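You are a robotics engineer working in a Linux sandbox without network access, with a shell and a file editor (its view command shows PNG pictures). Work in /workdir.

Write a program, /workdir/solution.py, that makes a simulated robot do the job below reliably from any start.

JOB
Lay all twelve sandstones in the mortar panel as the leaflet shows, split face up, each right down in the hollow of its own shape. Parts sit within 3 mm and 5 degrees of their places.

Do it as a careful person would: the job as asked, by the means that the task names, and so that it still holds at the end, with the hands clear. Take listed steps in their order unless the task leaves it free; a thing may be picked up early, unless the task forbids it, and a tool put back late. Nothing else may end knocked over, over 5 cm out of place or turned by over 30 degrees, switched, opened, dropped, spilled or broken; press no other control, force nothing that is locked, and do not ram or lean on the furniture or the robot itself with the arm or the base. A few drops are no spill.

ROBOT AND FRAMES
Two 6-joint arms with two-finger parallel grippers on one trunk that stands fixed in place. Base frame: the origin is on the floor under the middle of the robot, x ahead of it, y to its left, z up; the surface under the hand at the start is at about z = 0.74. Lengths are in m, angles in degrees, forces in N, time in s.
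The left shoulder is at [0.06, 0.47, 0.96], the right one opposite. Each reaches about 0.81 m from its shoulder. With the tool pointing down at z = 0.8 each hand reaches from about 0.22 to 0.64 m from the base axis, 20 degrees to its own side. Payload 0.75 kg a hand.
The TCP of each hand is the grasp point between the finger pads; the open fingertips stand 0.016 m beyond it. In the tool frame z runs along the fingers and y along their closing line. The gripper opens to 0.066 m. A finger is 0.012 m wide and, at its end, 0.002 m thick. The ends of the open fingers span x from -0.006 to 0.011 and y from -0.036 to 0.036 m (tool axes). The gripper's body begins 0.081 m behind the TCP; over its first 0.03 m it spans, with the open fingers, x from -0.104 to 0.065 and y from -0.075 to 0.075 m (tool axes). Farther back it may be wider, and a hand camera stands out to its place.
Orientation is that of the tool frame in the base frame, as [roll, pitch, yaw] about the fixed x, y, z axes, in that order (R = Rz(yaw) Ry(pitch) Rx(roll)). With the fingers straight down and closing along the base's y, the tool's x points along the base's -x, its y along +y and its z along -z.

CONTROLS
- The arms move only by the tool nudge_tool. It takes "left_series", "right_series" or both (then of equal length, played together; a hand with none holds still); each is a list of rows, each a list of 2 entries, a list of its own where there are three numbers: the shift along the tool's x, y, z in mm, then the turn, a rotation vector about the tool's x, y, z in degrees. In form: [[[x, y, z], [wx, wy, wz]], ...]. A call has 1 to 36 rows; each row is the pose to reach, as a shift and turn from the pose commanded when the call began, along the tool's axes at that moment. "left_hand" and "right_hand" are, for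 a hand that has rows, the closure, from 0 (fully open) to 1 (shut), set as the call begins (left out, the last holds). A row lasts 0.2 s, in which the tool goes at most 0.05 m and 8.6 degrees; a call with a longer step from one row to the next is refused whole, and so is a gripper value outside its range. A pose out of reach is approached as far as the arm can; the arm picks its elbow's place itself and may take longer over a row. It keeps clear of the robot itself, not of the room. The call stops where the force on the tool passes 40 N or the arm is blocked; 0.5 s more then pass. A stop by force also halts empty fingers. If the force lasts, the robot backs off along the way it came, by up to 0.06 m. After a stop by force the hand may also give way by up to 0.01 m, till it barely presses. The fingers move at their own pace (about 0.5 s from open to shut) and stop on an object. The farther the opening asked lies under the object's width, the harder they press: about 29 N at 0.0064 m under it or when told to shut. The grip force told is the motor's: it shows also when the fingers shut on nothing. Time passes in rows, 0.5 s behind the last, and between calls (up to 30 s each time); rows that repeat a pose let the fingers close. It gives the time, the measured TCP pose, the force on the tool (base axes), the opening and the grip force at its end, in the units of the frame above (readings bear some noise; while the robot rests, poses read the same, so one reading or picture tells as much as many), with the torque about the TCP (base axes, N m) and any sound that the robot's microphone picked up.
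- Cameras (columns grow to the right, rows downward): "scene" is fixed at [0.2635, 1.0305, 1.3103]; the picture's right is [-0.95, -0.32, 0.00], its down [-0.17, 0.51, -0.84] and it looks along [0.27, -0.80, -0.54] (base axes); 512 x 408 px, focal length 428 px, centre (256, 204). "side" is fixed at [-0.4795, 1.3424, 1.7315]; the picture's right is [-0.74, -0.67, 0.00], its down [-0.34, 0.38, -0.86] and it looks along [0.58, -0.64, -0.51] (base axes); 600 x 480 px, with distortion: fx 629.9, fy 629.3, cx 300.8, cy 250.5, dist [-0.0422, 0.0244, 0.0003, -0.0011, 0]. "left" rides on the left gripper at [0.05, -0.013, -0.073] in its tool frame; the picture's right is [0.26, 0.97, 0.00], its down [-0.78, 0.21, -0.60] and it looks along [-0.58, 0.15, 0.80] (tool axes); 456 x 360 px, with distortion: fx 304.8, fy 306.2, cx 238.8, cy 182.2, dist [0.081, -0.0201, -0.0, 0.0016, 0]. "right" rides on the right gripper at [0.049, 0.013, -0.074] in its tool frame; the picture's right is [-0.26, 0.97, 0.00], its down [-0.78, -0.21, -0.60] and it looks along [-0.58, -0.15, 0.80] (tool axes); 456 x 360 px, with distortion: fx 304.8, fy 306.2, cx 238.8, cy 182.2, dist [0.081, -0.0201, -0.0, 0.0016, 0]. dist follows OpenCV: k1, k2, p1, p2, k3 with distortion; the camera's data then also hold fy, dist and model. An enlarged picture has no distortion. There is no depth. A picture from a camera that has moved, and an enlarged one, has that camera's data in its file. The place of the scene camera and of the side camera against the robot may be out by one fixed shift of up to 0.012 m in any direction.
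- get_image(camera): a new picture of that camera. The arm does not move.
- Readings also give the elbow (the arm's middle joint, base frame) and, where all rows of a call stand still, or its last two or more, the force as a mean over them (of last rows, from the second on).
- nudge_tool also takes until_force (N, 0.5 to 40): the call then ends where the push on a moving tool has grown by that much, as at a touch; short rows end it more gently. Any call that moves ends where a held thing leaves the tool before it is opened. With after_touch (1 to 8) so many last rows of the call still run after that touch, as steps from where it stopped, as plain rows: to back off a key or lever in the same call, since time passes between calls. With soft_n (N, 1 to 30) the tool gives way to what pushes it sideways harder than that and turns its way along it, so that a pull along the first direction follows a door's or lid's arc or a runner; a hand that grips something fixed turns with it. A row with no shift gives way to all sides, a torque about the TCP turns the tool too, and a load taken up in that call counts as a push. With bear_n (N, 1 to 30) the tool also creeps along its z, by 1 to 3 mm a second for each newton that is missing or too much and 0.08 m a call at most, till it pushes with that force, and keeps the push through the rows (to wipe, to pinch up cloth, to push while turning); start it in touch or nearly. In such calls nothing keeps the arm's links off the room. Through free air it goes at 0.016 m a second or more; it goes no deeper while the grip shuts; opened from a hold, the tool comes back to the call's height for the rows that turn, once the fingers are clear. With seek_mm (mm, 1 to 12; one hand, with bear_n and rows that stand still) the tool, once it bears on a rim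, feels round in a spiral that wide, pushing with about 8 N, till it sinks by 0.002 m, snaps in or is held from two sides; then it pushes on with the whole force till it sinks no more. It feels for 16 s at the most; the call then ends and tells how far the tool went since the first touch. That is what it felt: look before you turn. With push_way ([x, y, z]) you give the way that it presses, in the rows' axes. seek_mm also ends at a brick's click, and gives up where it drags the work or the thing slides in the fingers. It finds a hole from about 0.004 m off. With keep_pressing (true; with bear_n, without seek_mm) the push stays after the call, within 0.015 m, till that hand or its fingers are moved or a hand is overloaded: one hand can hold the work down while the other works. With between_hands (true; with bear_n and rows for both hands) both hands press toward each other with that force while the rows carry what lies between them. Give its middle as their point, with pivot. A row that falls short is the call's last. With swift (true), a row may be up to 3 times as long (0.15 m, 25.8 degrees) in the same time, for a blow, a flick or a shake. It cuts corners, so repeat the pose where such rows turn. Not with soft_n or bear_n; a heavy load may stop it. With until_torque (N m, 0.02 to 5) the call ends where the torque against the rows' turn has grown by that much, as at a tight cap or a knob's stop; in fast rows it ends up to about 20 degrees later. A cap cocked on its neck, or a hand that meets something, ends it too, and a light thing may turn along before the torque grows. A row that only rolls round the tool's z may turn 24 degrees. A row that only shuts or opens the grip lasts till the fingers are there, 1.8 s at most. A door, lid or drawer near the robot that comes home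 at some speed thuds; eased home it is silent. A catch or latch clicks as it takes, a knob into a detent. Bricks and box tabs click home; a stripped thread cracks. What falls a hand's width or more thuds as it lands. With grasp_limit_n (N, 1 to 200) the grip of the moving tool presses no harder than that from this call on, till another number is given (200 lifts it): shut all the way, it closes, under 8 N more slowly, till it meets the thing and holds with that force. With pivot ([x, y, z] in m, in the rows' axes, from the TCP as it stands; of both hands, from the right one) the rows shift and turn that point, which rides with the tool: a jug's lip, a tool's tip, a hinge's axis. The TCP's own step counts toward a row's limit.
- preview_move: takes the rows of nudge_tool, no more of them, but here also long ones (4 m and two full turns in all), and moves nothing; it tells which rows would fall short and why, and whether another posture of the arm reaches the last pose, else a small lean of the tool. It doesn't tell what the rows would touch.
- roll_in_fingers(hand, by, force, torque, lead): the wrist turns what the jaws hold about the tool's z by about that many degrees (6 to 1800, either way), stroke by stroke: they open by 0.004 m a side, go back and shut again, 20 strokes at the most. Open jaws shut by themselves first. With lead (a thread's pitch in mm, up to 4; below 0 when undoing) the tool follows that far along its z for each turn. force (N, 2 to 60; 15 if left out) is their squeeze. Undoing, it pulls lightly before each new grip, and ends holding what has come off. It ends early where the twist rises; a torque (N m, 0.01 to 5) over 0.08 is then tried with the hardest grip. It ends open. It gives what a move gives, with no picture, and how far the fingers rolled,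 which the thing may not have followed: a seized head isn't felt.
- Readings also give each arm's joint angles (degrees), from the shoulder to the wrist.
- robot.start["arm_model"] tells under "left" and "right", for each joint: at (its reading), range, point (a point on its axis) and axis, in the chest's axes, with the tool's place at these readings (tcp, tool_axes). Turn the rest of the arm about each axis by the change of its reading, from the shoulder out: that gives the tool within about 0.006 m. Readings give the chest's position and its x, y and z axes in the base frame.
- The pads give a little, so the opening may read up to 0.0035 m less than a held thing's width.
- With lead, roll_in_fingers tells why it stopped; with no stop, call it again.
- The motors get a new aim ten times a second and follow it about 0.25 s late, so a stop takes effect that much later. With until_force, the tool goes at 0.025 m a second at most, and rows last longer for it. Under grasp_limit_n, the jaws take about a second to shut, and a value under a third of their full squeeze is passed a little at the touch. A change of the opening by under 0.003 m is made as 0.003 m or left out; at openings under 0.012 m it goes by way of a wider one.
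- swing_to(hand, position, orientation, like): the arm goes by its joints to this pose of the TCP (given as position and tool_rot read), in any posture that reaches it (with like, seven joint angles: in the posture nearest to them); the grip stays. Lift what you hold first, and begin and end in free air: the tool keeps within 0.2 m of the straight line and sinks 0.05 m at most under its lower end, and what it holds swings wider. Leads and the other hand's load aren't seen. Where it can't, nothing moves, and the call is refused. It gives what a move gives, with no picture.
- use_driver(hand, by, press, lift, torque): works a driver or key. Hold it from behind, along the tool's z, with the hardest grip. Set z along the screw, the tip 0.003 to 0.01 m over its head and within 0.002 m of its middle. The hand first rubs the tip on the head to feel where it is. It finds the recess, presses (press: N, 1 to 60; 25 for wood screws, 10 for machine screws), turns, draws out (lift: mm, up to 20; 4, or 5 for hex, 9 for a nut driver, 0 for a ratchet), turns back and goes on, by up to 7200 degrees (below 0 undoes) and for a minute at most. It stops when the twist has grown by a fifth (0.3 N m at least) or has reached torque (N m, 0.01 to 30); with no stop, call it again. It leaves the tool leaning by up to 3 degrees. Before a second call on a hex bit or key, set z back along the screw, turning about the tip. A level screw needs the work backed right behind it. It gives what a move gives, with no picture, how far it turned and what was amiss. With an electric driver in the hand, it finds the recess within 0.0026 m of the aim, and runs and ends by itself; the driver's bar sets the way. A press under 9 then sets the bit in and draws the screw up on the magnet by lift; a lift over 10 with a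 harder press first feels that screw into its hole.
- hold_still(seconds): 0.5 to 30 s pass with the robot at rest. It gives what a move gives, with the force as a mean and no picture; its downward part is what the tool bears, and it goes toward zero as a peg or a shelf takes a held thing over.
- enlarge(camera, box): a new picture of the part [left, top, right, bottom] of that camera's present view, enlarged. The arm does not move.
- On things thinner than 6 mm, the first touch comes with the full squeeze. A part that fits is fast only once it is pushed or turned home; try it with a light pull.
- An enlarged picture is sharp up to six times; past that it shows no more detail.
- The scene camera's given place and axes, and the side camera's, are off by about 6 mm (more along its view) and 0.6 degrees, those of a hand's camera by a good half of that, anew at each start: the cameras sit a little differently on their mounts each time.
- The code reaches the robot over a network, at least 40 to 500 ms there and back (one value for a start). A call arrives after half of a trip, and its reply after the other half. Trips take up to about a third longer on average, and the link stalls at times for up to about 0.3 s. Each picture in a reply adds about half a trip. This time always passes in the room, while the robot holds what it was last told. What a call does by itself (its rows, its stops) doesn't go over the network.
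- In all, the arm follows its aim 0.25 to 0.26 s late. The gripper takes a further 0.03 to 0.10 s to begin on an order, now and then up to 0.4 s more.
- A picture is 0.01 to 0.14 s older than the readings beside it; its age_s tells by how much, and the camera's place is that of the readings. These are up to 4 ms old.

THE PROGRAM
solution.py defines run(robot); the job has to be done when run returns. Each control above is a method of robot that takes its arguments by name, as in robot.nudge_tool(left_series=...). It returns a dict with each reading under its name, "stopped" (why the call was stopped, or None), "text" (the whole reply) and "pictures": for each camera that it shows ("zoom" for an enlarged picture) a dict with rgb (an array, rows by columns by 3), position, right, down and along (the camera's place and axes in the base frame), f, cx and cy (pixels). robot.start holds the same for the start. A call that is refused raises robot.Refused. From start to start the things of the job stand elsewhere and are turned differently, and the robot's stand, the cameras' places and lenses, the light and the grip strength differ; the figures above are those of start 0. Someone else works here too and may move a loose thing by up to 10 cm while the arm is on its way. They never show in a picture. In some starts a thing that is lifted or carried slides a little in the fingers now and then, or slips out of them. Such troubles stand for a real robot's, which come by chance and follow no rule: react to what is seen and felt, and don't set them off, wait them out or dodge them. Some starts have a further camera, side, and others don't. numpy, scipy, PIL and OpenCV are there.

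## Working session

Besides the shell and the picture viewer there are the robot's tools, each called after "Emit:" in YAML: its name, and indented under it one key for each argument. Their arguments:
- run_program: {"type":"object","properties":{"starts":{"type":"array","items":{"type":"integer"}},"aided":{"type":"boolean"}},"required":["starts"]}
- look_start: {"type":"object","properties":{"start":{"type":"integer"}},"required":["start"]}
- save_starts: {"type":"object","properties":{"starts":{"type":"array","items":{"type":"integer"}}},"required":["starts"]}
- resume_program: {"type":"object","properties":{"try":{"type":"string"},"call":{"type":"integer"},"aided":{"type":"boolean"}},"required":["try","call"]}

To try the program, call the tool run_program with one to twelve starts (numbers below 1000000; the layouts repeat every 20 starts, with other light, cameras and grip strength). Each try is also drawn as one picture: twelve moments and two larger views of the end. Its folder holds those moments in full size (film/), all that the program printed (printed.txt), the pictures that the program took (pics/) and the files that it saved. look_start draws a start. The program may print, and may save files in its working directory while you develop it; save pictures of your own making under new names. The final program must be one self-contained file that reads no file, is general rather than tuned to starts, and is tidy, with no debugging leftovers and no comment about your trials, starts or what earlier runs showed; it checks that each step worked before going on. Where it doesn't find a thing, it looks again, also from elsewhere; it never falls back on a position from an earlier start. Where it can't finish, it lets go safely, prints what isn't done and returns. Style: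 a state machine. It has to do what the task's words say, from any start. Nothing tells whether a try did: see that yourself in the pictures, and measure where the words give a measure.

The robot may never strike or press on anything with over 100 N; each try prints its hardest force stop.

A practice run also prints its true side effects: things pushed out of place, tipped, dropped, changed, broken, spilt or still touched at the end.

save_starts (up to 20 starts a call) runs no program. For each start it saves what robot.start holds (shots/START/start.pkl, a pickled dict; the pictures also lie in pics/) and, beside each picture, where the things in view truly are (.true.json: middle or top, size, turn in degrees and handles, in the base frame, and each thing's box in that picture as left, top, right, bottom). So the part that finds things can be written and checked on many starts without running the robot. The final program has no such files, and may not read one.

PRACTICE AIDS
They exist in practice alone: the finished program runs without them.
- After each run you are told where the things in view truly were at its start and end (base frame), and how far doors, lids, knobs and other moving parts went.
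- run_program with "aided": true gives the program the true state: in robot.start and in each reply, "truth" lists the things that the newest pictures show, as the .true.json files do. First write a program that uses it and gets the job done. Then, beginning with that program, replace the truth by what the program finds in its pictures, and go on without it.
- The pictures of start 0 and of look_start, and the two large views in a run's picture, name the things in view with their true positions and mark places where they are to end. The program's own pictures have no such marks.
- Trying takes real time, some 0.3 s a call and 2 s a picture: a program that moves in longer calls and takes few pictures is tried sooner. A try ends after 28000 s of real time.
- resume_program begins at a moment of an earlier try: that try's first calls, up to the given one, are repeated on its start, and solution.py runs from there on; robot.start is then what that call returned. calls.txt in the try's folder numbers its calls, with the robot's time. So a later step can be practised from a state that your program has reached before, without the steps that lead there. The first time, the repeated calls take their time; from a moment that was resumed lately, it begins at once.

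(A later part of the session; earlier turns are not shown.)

```bash
cd /workdir; ls -la . src dev runs; cat src/a_geometry.py
```

```text
.:
total 76
drwxr-xr-x 10 agent agent  4096 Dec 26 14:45 .
drwxr-xr-x 22 root  root   4096 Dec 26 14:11 ..
drwxr-xr-x  2 agent agent  4096 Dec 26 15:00 __pycache__
drwxr-xr-x  3 agent agent  4096 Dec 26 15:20 dev
drwxr-xr-x  2 agent agent  4096 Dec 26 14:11 pics
drwxr-xr-x 12 agent agent  4096 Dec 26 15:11 runs
drwxr-xr-x 22 agent agent  4096 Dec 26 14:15 shots
-rw-r--r--  1 agent agent 34936 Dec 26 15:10 solution.py
drwxr-xr-x  2 agent agent  4096 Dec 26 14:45 src
drwxr-xr-x  3 agent agent  4096 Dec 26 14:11 start0
drwxr-xr-x  2 agent agent  4096 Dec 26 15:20 view

dev:
total 136
drwxr-xr-x  3 agent agent 4096 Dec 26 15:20 .
drwxr-xr-x 10 agent agent 4096 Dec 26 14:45 ..
drwxr-xr-x  2 agent agent 4096 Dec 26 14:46 __pycache__
-rw-r--r--  1 agent agent 4573 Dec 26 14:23 fitpanel0.py
-rw-r--r--  1 agent agent  826 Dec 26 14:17 grid.py
-rw-r--r--  1 agent agent 2135 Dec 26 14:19 kin.py
-rw-r--r--  1 agent agent 1497 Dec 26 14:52 lib.py
-rw-r--r--  1 agent agent  745 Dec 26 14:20 logrob.py
-rwxr-xr-x  1 agent agent  186 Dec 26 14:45 mk.sh
-rw-r--r--  1 agent agent  727 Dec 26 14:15 mont.py
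-rw-r--r--  1 agent agent 1053 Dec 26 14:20 p2.py
-rw-r--r--  1 agent agent 1619 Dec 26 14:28 p3.py
-rw-r--r--  1 agent agent 5841 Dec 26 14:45 p4.py
-rw-r--r--  1 agent agent 5711 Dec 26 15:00 p5.py
-rw-r--r--  1 agent agent  814 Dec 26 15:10 p6.py
-rw-r--r--  1 agent agent 2096 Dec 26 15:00 phead.py
-rw-r--r--  1 agent agent 2971 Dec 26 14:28 probe_lib.py
-rw-r--r--  1 agent agent 1455 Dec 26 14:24 reach.py
-rw-r--r--  1 agent agent 1360 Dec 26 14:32 section.py
-rw-r--r--  1 agent agent 1059 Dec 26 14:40 t_band.py
-rw-r--r--  1 agent agent 2584 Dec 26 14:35 t_cal.py
-rw-r--r--  1 agent agent  439 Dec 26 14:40 t_f.py
-rw-r--r--  1 agent agent 2865 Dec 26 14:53 t_finger.py
-rw-r--r--  1 agent agent  762 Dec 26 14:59 t_mask.py
-rw-r--r--  1 agent agent 1786 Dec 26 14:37 t_misc.py
-rw-r--r--  1 agent agent 1311 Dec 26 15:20 t_old.py
-rw-r--r--  1 agent agent 1198 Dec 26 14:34 t_panel.py
-rw-r--r--  1 agent agent  887 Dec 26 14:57 t_reach2.py
-rw-r--r--  1 agent agent  429 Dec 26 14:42 t_scene.py
-rw-r--r--  1 agent agent 1791 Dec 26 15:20 t_search.py
-rw-r--r--  1 agent agent  453 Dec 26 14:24 truth.py

runs:
total 48
drwxr-xr-x 12 agent agent 4096 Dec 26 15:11 .
drwxr-xr-x 10 agent agent 4096 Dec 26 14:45 ..
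drwxr-xr-x  4 agent agent 4096 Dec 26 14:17 002_start2
drwxr-xr-x  4 agent agent 4096 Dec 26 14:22 003_start2
drwxr-xr-x  4 agent agent 4096 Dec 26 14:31 004_start0
drwxr-xr-x  4 agent agent 4096 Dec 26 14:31 004_start11
drwxr-xr-x  4 agent agent 4096 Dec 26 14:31 004_start2
drwxr-xr-x  4 agent agent 4096 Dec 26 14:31 004_start7
drwxr-xr-x  4 agent agent 4096 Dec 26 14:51 005_start0
drwxr-xr-x  4 agent agent 4096 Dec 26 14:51 005_start10
drwxr-xr-x  4 agent agent 4096 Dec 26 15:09 006_start0
drwxr-xr-x  4 agent agent 4096 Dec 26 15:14 007_start7

src:
total 56
drwxr-xr-x  2 agent agent  4096 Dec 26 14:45 .
drwxr-xr-x 10 agent agent  4096 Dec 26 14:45 ..
-rw-r--r--  1 agent agent  8727 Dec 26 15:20 a_geometry.py
-rw-r--r--  1 agent agent  5277 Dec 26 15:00 b_kinematics.py
-rw-r--r--  1 agent agent 13837 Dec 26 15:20 c_vision.py
-rw-r--r--  1 agent agent 10009 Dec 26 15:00 d_arm.py
"""Lay twelve sandstones in the mortar panel, in the order and places of the leaflet.

Panel and stones are located by fitting their drawings to the edges in the pictures.  The
panel is also the target on which the arms and hand cameras are calibrated.  A state machine
(class Job) fetches, lays and checks one stone after the other.
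Lengths are in m and angles in degrees unless a name says otherwise; poses are 4x4 matrices.
"""
import copy

import cv2
import numpy as np
from scipy.ndimage import gaussian_filter1d
from scipy.optimize import least_squares
from scipy.spatial.transform import Rotation

# ---------------------------------------------------------------------------------------------
# Poses
# ---------------------------------------------------------------------------------------------

X, Y, Z = np.eye(3)
inv, norm = np.linalg.inv, np.linalg.norm


def pose(R=None, p=(0.0, 0.0, 0.0)):
    T = np.eye(4)
    if R is not None:
        T[:3, :3] = R
    T[:3, 3] = p
    return T


def shift(x=0.0, y=0.0, z=0.0):
    return pose(p=(x, y, z))


def rot(axis, angle):
    return cv2.Rodrigues(np.radians(angle) * axis)[0]


def turn(axis, angle):
    return pose(rot(axis, angle))


def twist_pose(v):
    """Pose of a rotation vector (rad) followed by a shift."""
    return pose(cv2.Rodrigues(np.asarray(v[:3], float))[0], v[3:])


def pose_twist(T):
    return np.r_[Rotation.from_matrix(T[:3, :3]).as_rotvec(), T[:3, 3]]


def apply(T, points):
    return np.asarray(points) @ T[:3, :3].T + T[:3, 3]


def unit(v):
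    return v / np.maximum(norm(v, axis=-1, keepdims=True), 1e-12)


def wrap(angle):
    return (angle + 180.0) % 360.0 - 180.0


def yaw_of(T):
    return np.degrees(np.arctan2(T[1, 0] - T[0, 1], T[0, 0] + T[1, 1]))


def tilt_of(T):
    return np.degrees(np.arccos(np.clip(T[2, 2], -1.0, 1.0)))


def flat(x, y, z, yaw):
    return pose(rot(Z, yaw), (x, y, z))


def levelled(T, z=None):
    return flat(T[0, 3], T[1, 3], T[2, 3] if z is None else z, yaw_of(T))


def about(point, T):
    """The motion T carried out about a point instead of the origin."""
    return shift(*point) @ T @ shift(*-np.asarray(point))


def weights(turn_deg, shift_m):
    """Information matrix of a pose, from the spread of its turns and shifts."""
    spread = np.r_[np.radians(np.broadcast_to(turn_deg, 3)), np.broadcast_to(shift_m, 3)]
    return np.diag(spread ** -2.0)


def inward_normals(outline):
    along = unit(np.roll(outline, -1, 0) - outline)
    return np.c_[-along[:, 1], along[:, 0]]


def inset(outline, by):
    """Convex, counter-clockwise outline with every side moved inward."""
    n = inward_normals(outline)
    m = np.roll(n, 1, 0)
    return outline + by * (n + m) / (1.0 + (n * m).sum(1))[:, None]


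def at_height(outline, z):
    return np.c_[outline, np.full(len(outline), z)]


def rectangle(half_x, half_y):
    return np.array([[-half_x, -half_y], [half_x, -half_y], [half_x, half_y], [-half_x, half_y]])


# ---------------------------------------------------------------------------------------------
# The panel and its stones, as the leaflet draws them
# ---------------------------------------------------------------------------------------------
# Panel frame: origin in the middle of the plane of the mortar ribs, label on the -y side.
# Stone frame: origin in the centre of the underside, axes as the panel's once it is laid.

TABLE_Z = 0.74
BOARD_HEIGHT = 0.012
PANEL_HEIGHT = 0.026
RIB_Z = TABLE_Z + PANEL_HEIGHT
HOLLOW_DEPTH = 0.013
PANEL_OUTLINE = rectangle(0.176, 0.1025)
FIELD = rectangle(0.162, 0.0885)
HALF_RIB, HALF_JOINT = 0.003, 0.006
BED_JOINTS_MM = (88.5, 29.5, -20.5, -88.5)
CROSS_JOINTS_MM = (  # per row: x of each joint at the row's upper and lower side
    ((-71.6, -84.2), (-14.8, 2.9), (106.4, 90.2)),
    ((-100.9, -85.1), (22.0, 6.2), (69.1, 87.3)),
    ((-52.4, -69.4), (-4.2, 10.3), (94.2, 82.0)))
LEAFLET_ROWS = (  # steps 2 to 4: colour and thickness (mm) of each stone
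    (("brown", 26), ("yellow", 24), ("beige", 25), ("orange", 26)),
    (("beige", 25), ("red", 26), ("yellow", 24), ("cream", 25)),
    (("orange", 24), ("cream", 25), ("brown", 26), ("yellow", 24)))


class Edges:
    """Points along the straight edges of a drawing, with the edges' directions."""

    def __init__(self):
        self.points, self.along = np.zeros((0, 3)), np.zeros((0, 3))
        self.faces, self.kind = np.zeros((0, 2, 3)), np.zeros(0, int)

    def add(self, a, b, faces, kind, spacing):
        """faces: the outward normals of the two faces that meet in the edge."""
        count = max(2, int(round(norm(b - a) / spacing)))
        t = (np.arange(count)[:, None] + 0.75) / (count + 0.5)
        self.points = np.r_[self.points, a + t * (b - a)]
        self.along = np.r_[self.along, np.tile(unit(b - a), (count, 1))]
        self.faces = np.r_[self.faces, np.tile(faces, (count, 1, 1))]
        self.kind = np.r_[self.kind, np.full(count, kind)]


RIB_EDGE, FRAME_EDGE, TOP_EDGE, FOOT_EDGE, CORNER_EDGE, FINGER_EDGE = range(6)


class Prism:
    """Upright convex body over an outline."""

    def __init__(self, outline, low, high):
        self.outline = outline
        self.foot, self.top = at_height(outline, low), at_height(outline, high)
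        self.corners = np.r_[self.foot, self.top]
        self.sides = -at_height(inward_normals(outline), 0.0)
        self.planes = np.r_[self.sides, [Z, -Z]]
        self.offsets = np.r_[(self.sides * self.foot).sum(1), high, -low]

    def distance(self, T, points):
        """About how far the points lie outside the body at pose T (negative: inside)."""
        return (apply(inv(T), points) @ self.planes.T - self.offsets).max(-1)

    def hides(self, T, eye, points, margin):
        """Which points the body at pose T hides from the eye."""
        to_body = inv(T)
        eye = apply(to_body, eye)
        rate = (apply(to_body, points) - eye) @ self.planes.T
        rate[abs(rate) < 1e-9] = 1e-9
        t = (self.offsets + margin - self.planes @ eye) / rate
        enter = np.where(rate < 0, t, 0.0).max(1)
        leave = np.where(rate > 0, t, 1.0).min(1)
        return enter < np.minimum(leave, 1.0)


class Stone(Prism):
    def __init__(self, row, column, cell, colour, thickness):
        outline = inset(cell, HALF_JOINT)
        moments = cv2.moments(np.float32(outline * 1000))
        centre = np.array([moments["m10"], moments["m01"]]) / moments["m00"] / 1000
        self.row, self.colour, self.height = row, colour, thickness
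        self.name = f"{colour} stone (row {row + 1}, place {column + 1})"
        super().__init__(outline - centre, 0.0, self.height)
        self.seat = shift(*centre, -HOLLOW_DEPTH)
        self.hollow = inset(cell, HALF_RIB)
        self.width = np.ptp(outline[:, 1])
        self.mid_y = (self.outline[:, 1].min() + self.outline[:, 1].max()) / 2
        self.radius = norm(self.outline, axis=1).max()
        self.face = at_height(np.concatenate([self.outline * share for share in (0.2, 0.45, 0.7)]), thickness)
        self.edges = Edges()
        for k, side in enumerate(self.sides):
            n = (k + 1) % 4
            self.edges.add(self.top[k], self.top[n], (side, Z), TOP_EDGE, 0.005)
            self.edges.add(self.foot[k], self.foot[n], (side, -Z), FOOT_EDGE, 0.005)
            self.edges.add(self.foot[n], self.top[n], (side, self.sides[n]), CORNER_EDGE, 0.005)


def draw_stones():
    stones = []
    for row, (joints, kinds) in enumerate(zip(CROSS_JOINTS_MM, LEAFLET_ROWS)):
        upper, lower = BED_JOINTS_MM[row:row + 2]
        ends = [(FIELD[0, 0] * 1000,) * 2, *joints, (FIELD[1, 0] * 1000,) * 2]
        for column, (colour, thickness) in enumerate(kinds):
            left, right = ends[column:column + 2]
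            cell = [[left[1], lower], [right[1], lower], [right[0], upper], [left[0], upper]]
            stones.append(Stone(row, column, np.array(cell) / 1000, colour, thickness / 1000))
    return stones


STONES = draw_stones()


class Panel(Prism):
    def __init__(self):
        super().__init__(PANEL_OUTLINE, -PANEL_HEIGHT, 0.0)
        self.edges = Edges()
        for stone in STONES:
            rim = at_height(stone.hollow, 0.0)
            for k, wall in enumerate(at_height(inward_normals(stone.hollow), 0.0)):
                self.edges.add(rim[k], rim[(k + 1) % 4], (wall, Z), RIB_EDGE, 0.008)
        border = at_height(inset(FIELD, -0.0008), 0.0)
        for k, side in enumerate(self.sides):
            n = (k + 1) % 4
            self.edges.add(border[n], border[k], (Z, Z), RIB_EDGE, 0.008)
            self.edges.add(self.top[k], self.top[n], (side, Z), FRAME_EDGE, 0.008)
            self.edges.add(self.foot[k], self.foot[n], (side, -Z), FOOT_EDGE, 0.012)


PANEL = Panel()
```

```bash
cd /workdir; cat src/b_kinematics.py; cat src/c_vision.py
```

```text
# ---------------------------------------------------------------------------------------------
# Kinematics
# ---------------------------------------------------------------------------------------------
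# Joint vectors hold the six joints that move, signed as on the right arm.

SHOULDER = {"left": np.array([0.0597, 0.4702, 0.9605]), "right": np.array([0.0597, -0.4702, 0.9605])}
UPPER_ARM, FOREARM, HAND = np.array([0.06, 0.0, 0.3]), 0.3, 0.2
JOINT_SIGNS = {"left": np.array([-1, 1, 1, -1, 1, -1]), "right": np.ones(6)}
JOINT_LOW = np.array([-120.0, -60.0, 18.0, -120.0, 12.0, -172.0])
JOINT_HIGH = np.array([120.0, 68.5, 150.0, 120.0, 123.0, 172.0])
HAND_TO_TOOL = np.array([[0.0, 0.0, 1.0], [0.0, 1.0, 0.0], [-1.0, 0.0, 0.0]])
FINGERS_DOWN = pose(np.diag([-1.0, 1.0, -1.0]))


def chain(side, q):
    """Tool pose, and a point on and the direction of every joint's axis."""
    R1 = rot(Z, q[0])
    R2 = R1 @ rot(Y, q[1])
    R3 = R2 @ rot(Y, q[2] - 90.0)
    R4 = R3 @ rot(X, q[3])
    R5 = R4 @ rot(Y, q[4])
    elbow = SHOULDER[side] + R2 @ UPPER_ARM
    wrist = elbow + FOREARM * R3[:, 0]
    tool = pose(R5 @ rot(X, q[5]) @ HAND_TO_TOOL, wrist + HAND * R5[:, 0])
    points = np.array([SHOULDER[side], SHOULDER[side], elbow, wrist, wrist, wrist])
    return tool, points, np.array([Z, R1[:, 1], R1[:, 1], R3[:, 0], R4[:, 1], R5[:, 0]])


def forward(side, q):
    return chain(side, q)[0]


def inverse(side, T):
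    """Joints, elbow up, for a tool pose; None if the arm is too short."""
    wrist = T[:3, 3] - HAND * T[:3, 2] - SHOULDER[side]
    upper, reach = norm(UPPER_ARM), norm(wrist)
    if not 0.1 < reach < upper + FOREARM:
        return None
    crank = np.arctan2(UPPER_ARM[0], UPPER_ARM[2])
    rise = np.arccos((upper ** 2 + reach ** 2 - FOREARM ** 2) / (2 * upper * reach))
    bend = np.arccos((reach ** 2 - upper ** 2 - FOREARM ** 2) / (2 * upper * FOREARM))
    q = np.degrees([np.arctan2(wrist[1], wrist[0]),
                    np.arctan2(norm(wrist[:2]), wrist[2]) - rise - crank, bend + crank])
    M = (rot(Z, q[0]) @ rot(Y, q[1] + q[2] - 90.0)).T @ T[:3, :3] @ HAND_TO_TOOL.T
    return np.r_[q, np.degrees([np.arctan2(M[1, 0], -M[2, 0]), np.arccos(np.clip(M[0, 0], -1, 1)),
                                np.arctan2(M[0, 1], M[0, 2])])]


def within_limits(q, margin=0.0):
    return q is not None and (q > JOINT_LOW + margin).all() and (q < JOINT_HIGH - margin).all()


def hand_pose(point, yaw=0.0, pitch=0.0):
    """Fingers down, camera looking toward yaw; with pitch the fingers lean that way too."""
    return pose(rot(Z, yaw) @ rot(Y, -pitch), point) @ FINGERS_DOWN


def gravity_torque(side, q, load):
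    """Torque (N m) that the arm's weight and a load (kg) in the hand put on each joint."""
    tool, points, axes = chain(side, q)
    masses = ((0.8, (points[1] + points[2]) / 2, 2), (0.8, (points[2] + points[3]) / 2, 3),
              (1.0, (points[3] + tool[:3, 3]) / 2, 6), (load, tool[:3, 3], 6))
    return sum((np.cross(centre - points, -9.81 * mass * Z) * axes).sum(1) * (np.arange(6) < joints)
               for mass, centre, joints in masses)


def path_coordinates(side, q):
    """Wrist x and y, tool height, spin about the vertical (unwrapped) and lean of the hand."""
    tool, points, _ = chain(side, q)
    upright = tool @ FINGERS_DOWN
    rough = q[0] - q[5] - q[3] * np.sin(np.radians(q[1] + q[2] - 90.0))
    spin = rough + wrap(yaw_of(upright) - rough)
    return np.r_[points[3, :2], tool[2, 3], spin, pose_twist(turn(Z, -spin) @ upright)[:2]]


def path_joints(side, coordinates):
    x, y, z, spin, *lean = coordinates
    T = turn(Z, spin) @ twist_pose([*lean, 0, 0, 0, 0]) @ FINGERS_DOWN
    T[:3, 3] = x + HAND * T[0, 2], y + HAND * T[1, 2], z
    return inverse(side, T)


def joint_path(side, start, goal, shares):
    """Joints on a way that is straight for the wrist and keeps a held stone level."""
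    a, b = path_coordinates(side, start), path_coordinates(side, goal)
    path = [path_joints(side, a + s * (b - a)) for s in shares]
    if all(within_limits(q, -4.0) for q in path) and abs(np.diff([start, *path], axis=0)).max() < 25.0:
        return path
    return [start + s * (goal - start) for s in shares]


# The hand frame has the tool's axes and its origin midway between the fingertips.
FINGERTIPS = np.array([0.0025, 0.0, 0.0136])
FULL_OPENING = 0.066


def finger_section(back):
    """Corners of a finger so far behind its tip; y runs outward from its inner face."""
    return np.array([[x, y, -back] for x in (0.0047 + 0.24 * back, -0.0047 - 0.326 * back)
                     for y in (0.083 * back, 0.0018 + 0.312 * back)])


def both_fingers(points, opening):
    return [(points + [0.0, opening / 2, 0.0]) * [1, way, 1] for way in (-1, 1)]


FINGER = np.r_[finger_section(0.0), finger_section(0.068)]


class OpenFingers:
    """The edges of the open fingers that their camera sees against the background."""

    def __init__(self):
        self.edges = Edges()
        for tip, root in zip(both_fingers(finger_section(0.0), FULL_OPENING),
                             both_fingers(finger_section(0.03), FULL_OPENING)):
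            for a, b in ((tip[0], tip[2]), (tip[1], root[1]), (tip[2], root[2])):
                self.edges.add(a, b, (-Z, -Z), FINGER_EDGE, 0.003)


# ---------------------------------------------------------------------------------------------
# Pictures, and fitting a drawing to them
# ---------------------------------------------------------------------------------------------

class View:
    """An undistorted picture with the pose of its camera."""

    def __init__(self, picture):
        self.rgb = np.asarray(picture["rgb"])
        self.log = np.log(self.rgb.astype(np.float32) + 12.0)
        self.f = float(picture["f"])
        self.centre = np.array([picture["cx"], picture["cy"]], float)
        axes = np.c_[picture["right"], picture["down"], picture["along"]]
        self.told = pose(Rotation.from_matrix(axes).as_matrix(), picture["position"])
        self.camera = self.told
        self.clear = np.ones(self.rgb.shape[:2], np.uint8)

    @property
    def eye(self):
        return self.camera[:3, 3]

    def project(self, points):
        c = apply(inv(self.camera), points)
        return self.centre + self.f * c[..., :2] / np.maximum(c[..., 2:], 1e-3)

    def sample(self, image, pixels):
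        pixels = np.float32(pixels)
        grid = pixels.reshape(-1, pixels.shape[-2], 2)
        values = cv2.remap(image, grid, None, cv2.INTER_LINEAR, borderMode=cv2.BORDER_REPLICATE)
        return values.reshape(pixels.shape[:-1] + image.shape[2:])

    def shows(self, pixels, border=2):
        """Which pixels lie in the picture and are not behind the fingers."""
        height, width = self.clear.shape
        column, row = np.rint(np.clip(pixels, -1, 1e4)).astype(int).T
        inside = (column >= border) & (column < width - border) & (row >= border) & (row < height - border)
        return inside & (self.clear[np.clip(row, 0, height - 1), np.clip(column, 0, width - 1)] > 0)

    def from_above(self, corner, size, z, cell):
        """The plane at height z as a map (rows along y), and where that map is known."""
        plane = np.array([[cell, 0, corner[0]], [0, cell, corner[1]], [0, 0, z], [0, 0, 1]])
        lens = np.array([[self.f, 0, self.centre[0]], [0, self.f, self.centre[1]], [0, 0, 1]])
        H = lens @ inv(self.camera)[:3] @ plane
        shape = tuple(int(round(s / cell)) for s in size)
        flags = cv2.INTER_LINEAR | cv2.WARP_INVERSE_MAP
        fine = H @ np.array([[0.5, 0, -0.25], [0, 0.5, -0.25], [0, 0, 1]])
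        image = cv2.warpPerspective(self.log, fine, (2 * shape[0], 2 * shape[1]), flags=flags,
                                    borderMode=cv2.BORDER_REPLICATE)
        known = cv2.warpPerspective(self.clear, H, shape, flags=flags) > 0
        columns, rows = np.meshgrid(np.arange(shape[0]), np.arange(shape[1]))
        ahead = H[2, 0] * columns + H[2, 1] * rows + H[2, 2] > 0.01
        return cv2.resize(image, shape, interpolation=cv2.INTER_AREA), known & ahead


EDGE_CONTRAST = np.array([0.10, 0.06, 0.022, 0.022, 0.022, 0.2])  # per kind: what counts as a clear edge
EDGE_SPREAD = np.array([0.2, 0.4, 0.6, 0.4, 0.3, 0.3]) / 1000     # per kind: how true it runs


def colour_change(d):
    """Size of a change of log colour; changes of hue count more than those of brightness."""
    grey = d.mean(-1, keepdims=True)
    return np.sqrt(grey[..., 0] ** 2 + 4.0 * ((d - grey) ** 2).sum(-1))


class EdgeSearch:
    """The edges in a picture that lie near a body's drawn edges."""

    def __init__(self, body, T, view, reach, hidden_by):
        edges = body.edges
        points = apply(T, edges.points)
        facing = np.einsum("nfk,nk->nf", edges.faces @ T[:3, :3].T, unit(view.eye - points))
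        pixels = view.project(points)
        seen = (facing.max(1) > 0.12) & view.shows(pixels)
        seen &= (edges.kind != FRAME_EDGE) | (facing[:, 0] < 0)
        for other, other_pose in hidden_by:
            seen &= ~other.hides(other_pose, view.eye, points, 0.002)
        along = view.project(points + 0.001 * edges.along @ T[:3, :3].T) - pixels
        scale = view.f / norm(points - view.eye, axis=1)
        seen &= norm(along, axis=1) > 0.0002 * scale
        self.view, self.count = view, int(seen.sum())
        self.points, self.kind = edges.points[seen], edges.kind[seen]
        self.pixels, self.scale = pixels[seen], scale[seen]
        self.outline = facing[seen].min(1) < 0
        along = along[seen]
        self.normal = unit(np.c_[-along[:, 1], along[:, 0]])
        self.floor = np.hypot(0.35, EDGE_SPREAD[self.kind] * self.scale)
        if self.count:
            self.find(along, reach)

    def find(self, along, reach):
        """Keep the three clearest changes of colour across each point of the drawing."""
        half = int(np.clip(reach * np.median(self.scale), 3, 40) * 2) + 8
        steps = np.arange(-half, half + 1) * 0.5
        across = self.pixels[:, None] + steps[None, :, None] * self.normal[:, None]
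        profile = np.mean([self.view.sample(self.view.log, across + mm * along[:, None])
                           for mm in (-1.6, -0.8, 0.0, 0.8, 1.6)], axis=0)
        sharp = 5.0 * gaussian_filter1d(profile, 1.8, axis=1, order=1, mode="nearest")
        soft = 5.0 * gaussian_filter1d(profile, 7.0, axis=1, order=1, mode="nearest")
        strength = np.minimum(colour_change(sharp - soft), colour_change(sharp))
        ribs = self.kind == RIB_EDGE
        strength[ribs] = np.maximum(sharp[ribs, :, 2], 0.0)
        left, mid, right = strength[:, :-2], strength[:, 1:-1], strength[:, 2:]
        peaks = np.where((mid >= left) & (mid > right), mid, 0.0)
        peaks[:, :4] = peaks[:, -4:] = 0.0
        best = np.argsort(-peaks, axis=1)[:, :3]
        a, b, c, height = (np.take_along_axis(v, best, 1) for v in (left, mid, right, peaks))
        self.offsets = steps[best + 1] + 0.25 * np.clip((c - a) / np.maximum(2 * b - a - c, 1e-6), -1, 1)
        contrast = np.maximum(EDGE_CONTRAST[self.kind][:, None], 0.3 * height[:, :1])
        self.clarity = height ** 2 / (height ** 2 + contrast ** 2)

    def pull(self, T, blur):
        """Normal equations that draw the body toward the edges, and each point's support."""
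        M = inv(self.view.camera) @ T
        c = apply(M, self.points)
        depth = np.maximum(c[:, 2:], 0.01)
        pixels = self.view.centre + self.view.f * c[:, :2] / depth
        miss = self.offsets - ((pixels - self.pixels) * self.normal).sum(1)[:, None]
        spread = np.hypot(self.floor, blur * self.scale)
        likely = self.clarity * np.exp(-0.5 * (miss / (1.5 * spread[:, None])) ** 2)
        share = likely / (likely.sum(1, keepdims=True) + 0.15)
        push = np.c_[self.normal, -(self.normal * c[:, :2] / depth).sum(1)] * self.view.f / depth
        push = push @ M[:3, :3]
        J = np.c_[np.cross(self.points, push), push] / (2.0 * spread[:, None])
        return (J.T * share.sum(1)) @ J, J.T @ ((share * miss).sum(1) / (2.0 * spread)), likely.max(1)


class Fit:
    """A body's pose as fitted to the edges in some views, starting from and held near a guess.

    support: the share of the drawn edges in view that the pictures confirm;
    seen: how many points of the drawing were in view; info: how sure the pictures are of the pose.
    """

    def __init__(self, body, views, guess, hold, reaches, hidden_by=(), start=None):
        self.body, self.pose = body, guess if start is None else start
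        self.support, self.seen, self.info = 0.0, 0, np.zeros((6, 6))
        for stage, reach in enumerate(reaches):
            searches = [EdgeSearch(body, self.pose, view, reach, hidden_by) for view in views]
            self.searches = [s for s in searches if s.count]
            self.seen = sum(s.count for s in self.searches)
            if self.seen < 8:
                self.support = 0.0
                return
            last = stage == len(reaches) - 1
            for blur in reach * np.array([0.25, 0.15, 0.0, 0.0] if last else [0.45, 0.35, 0.25, 0.15]):
                pulls = [s.pull(self.pose, blur) for s in self.searches]
                self.info = sum(p[0] for p in pulls)
                force = sum(p[1] for p in pulls) - hold @ pose_twist(inv(guess) @ self.pose)
                self.pose = self.pose @ twist_pose(np.linalg.solve(self.info + hold, force))
            self.supports = np.concatenate([p[2] for p in pulls])
            self.support = float(self.supports.mean())

    @property
    def score(self):
        """The support, marked down where little of the body is in view."""
        return self.support * self.seen / (self.seen + 5.0)


def strongest(score, count, apart):
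    """Rows and columns of the highest peaks of a map."""
    peaks = (score >= cv2.dilate(score, np.ones((apart, apart), np.uint8))) & (score > 0)
    rows, columns = np.nonzero(peaks)
    order = np.argsort(-score[rows, columns])[:count]
    return list(zip(rows[order], columns[order]))


def search_panel(view, hidden_by=(), near=None):
    """Look for the pattern of the ribs anywhere on the table, or round a pose; the best Fit."""
    cell, radius = 0.003, 0.21
    middle, half = ((0.5, 0.1), np.array([0.5, 0.7])) if near is None else (near[:2, 3], np.full(2, 0.33))
    image, known = view.from_above(middle - half, 2 * half, RIB_Z, cell)
    blue = image[..., 2]
    ridges = np.minimum(cv2.morphologyEx(blue, cv2.MORPH_TOPHAT, np.ones((5, 5), np.uint8)), 0.4)
    ridges = cv2.GaussianBlur(ridges * known, (0, 0), 1.0)
    n = int(radius / cell)
    found = []
    for yaw in np.arange(0.0, 360.0, 4.0) if near is None else yaw_of(near) + np.arange(-12.0, 13.0, 3.0):
        ribs, field = np.zeros((2, 2 * n + 1, 2 * n + 1), np.float32)

        def corners(outline):
            return np.int32(np.rint(outline @ rot(Z, yaw)[:2, :2].T / cell) + n)

        cv2.polylines(ribs, [corners(inset(s.hollow, -HALF_RIB)) for s in STONES], True, 1.0, 2)
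        cv2.fillConvexPoly(field, corners(PANEL_OUTLINE), 1.0)
        score = cv2.matchTemplate(ridges, ribs / ribs.sum() - field / field.sum(), cv2.TM_CCORR)
        for row, column in strongest(score, 2, 9):
            x, y = middle - half + (np.array([column, row]) + n) * cell
            found.append((score[row, column], flat(x, y, RIB_Z, yaw)))
    found.sort(key=lambda item: -item[0])
    fits = [Fit(PANEL, [view], T, weights(6.0, 0.03), (0.02, 0.014, 0.009, 0.005, 0.003),
                [(body, T @ place) for body, place in hidden_by]) for _, T in found[:6]]
    return max(fits, key=lambda fit: fit.support * min(fit.seen, 200), default=None)


def edge_maps(image, known):
    """For normals at 0, 6, 12 ... 174 degrees: how clearly an edge runs by each cell of a map."""
    grey = image.mean(2, keepdims=True)
    channels = np.concatenate([grey, 2.0 * (image - grey)], 2)
    channels = cv2.GaussianBlur(channels, (0, 0), 0.6) - cv2.GaussianBlur(channels, (0, 0), 3.0)
    dx, dy = (cv2.Sobel(channels, cv2.CV_32F, *order, scale=0.125) for order in ((1, 0), (0, 1)))
    xx, xy, yy = (cv2.GaussianBlur(v.sum(2), (0, 0), 0.8) for v in (dx * dx, dx * dy, dy * dy))
    known = cv2.erode(np.uint8(known), np.ones((3, 3), np.uint8))
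    maps = []
    for angle in np.radians(np.arange(0, 180, 6)):
        c, s = float(np.cos(angle)), float(np.sin(angle))
        across = xx * c * c + 2 * xy * c * s + yy * s * s
        clear = (across - 6.0 * (xx + yy - across)) / (xx + yy + 0.025 ** 2)
        maps.append(cv2.GaussianBlur(np.maximum(clear, 0.0) * known, (0, 0), 0.8))
    return maps


def stone_guesses(view, stones, z, count=3):
    """Where each stone's outline matches the edges in a view, if its split face is at height z."""
    cell, size, border = 0.002, 0.52, 32
    ray = view.camera[:3, :3] @ [0.0, -0.1, 1.0]
    corner = (view.eye + ray * (z - view.eye[2]) / min(ray[2], -0.3))[:2] - size / 2
    maps = edge_maps(*view.from_above(corner, (size, size), z, cell))
    n = maps[0].shape[0] - 2 * border
    for stone in stones:
        along = np.roll(stone.outline, -1, 0) - stone.outline
        points = (stone.outline[:, None] + np.linspace(0.1, 0.9, 5)[:, None] * along[:, None]).reshape(-1, 2)
        normals = np.repeat(np.degrees(np.arctan2(stone.sides[:, 1], stone.sides[:, 0])), 5)
        best, best_yaw = np.zeros((2, n, n), np.float32)
        for yaw in range(0, 360, 6):
            cells = np.rint(points @ rot(Z, yaw)[:2, :2].T / cell).astype(int) + border
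            score = np.zeros((n, n), np.float32)
            for (x, y), normal in zip(cells, np.rint((normals + yaw) / 6).astype(int) % 30):
                score += maps[normal][y:y + n, x:x + n]
            best_yaw[score > best] = yaw
            np.maximum(best, score, out=best)
        for row, column in strongest(best, count, 15):
            x, y = corner + (np.array([column, row]) + border) * cell
            if best[row, column] > 0.15 * len(points):
                yield stone, flat(x, y, z - stone.height, best_yaw[row, column])


LYING_FLAT, LYING_ANYHOW = weights((1.5, 1.5, 10.0), 0.012), weights(12.0, 0.012)


def fit_stone(stone, views, guess, hidden_by=(), tilts=False):
    """Fit a stone near a guess; with tilts, also try it leaning to each side."""
    reaches = (0.009, 0.006, 0.004, 0.002)
    fits = [Fit(stone, views, guess, LYING_FLAT if tilt_of(guess) < 4.0 else LYING_ANYHOW, reaches, hidden_by)]
    if tilts:
        level = levelled(fits[0].pose)
        starts = [level @ about(stone.height * Z, turn(axis, angle)) for axis in (X, Y) for angle in (-20, 20)]
        fits += [Fit(stone, views, T, LYING_ANYHOW, reaches, hidden_by) for T in (fits[0].pose, *starts)]
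    return max(fits, key=lambda fit: fit.score - 0.03 * (fit is not fits[0]))


def tint(view, points):
    """Red over green and green over blue of these points, against the grey of the ribs."""
    pixels = view.project(points)
    pixels = pixels[view.shows(pixels)]
    if len(pixels) < 3:
        return None
    return -np.diff(np.median(view.sample(view.log, pixels), axis=0) - view.grey)
```

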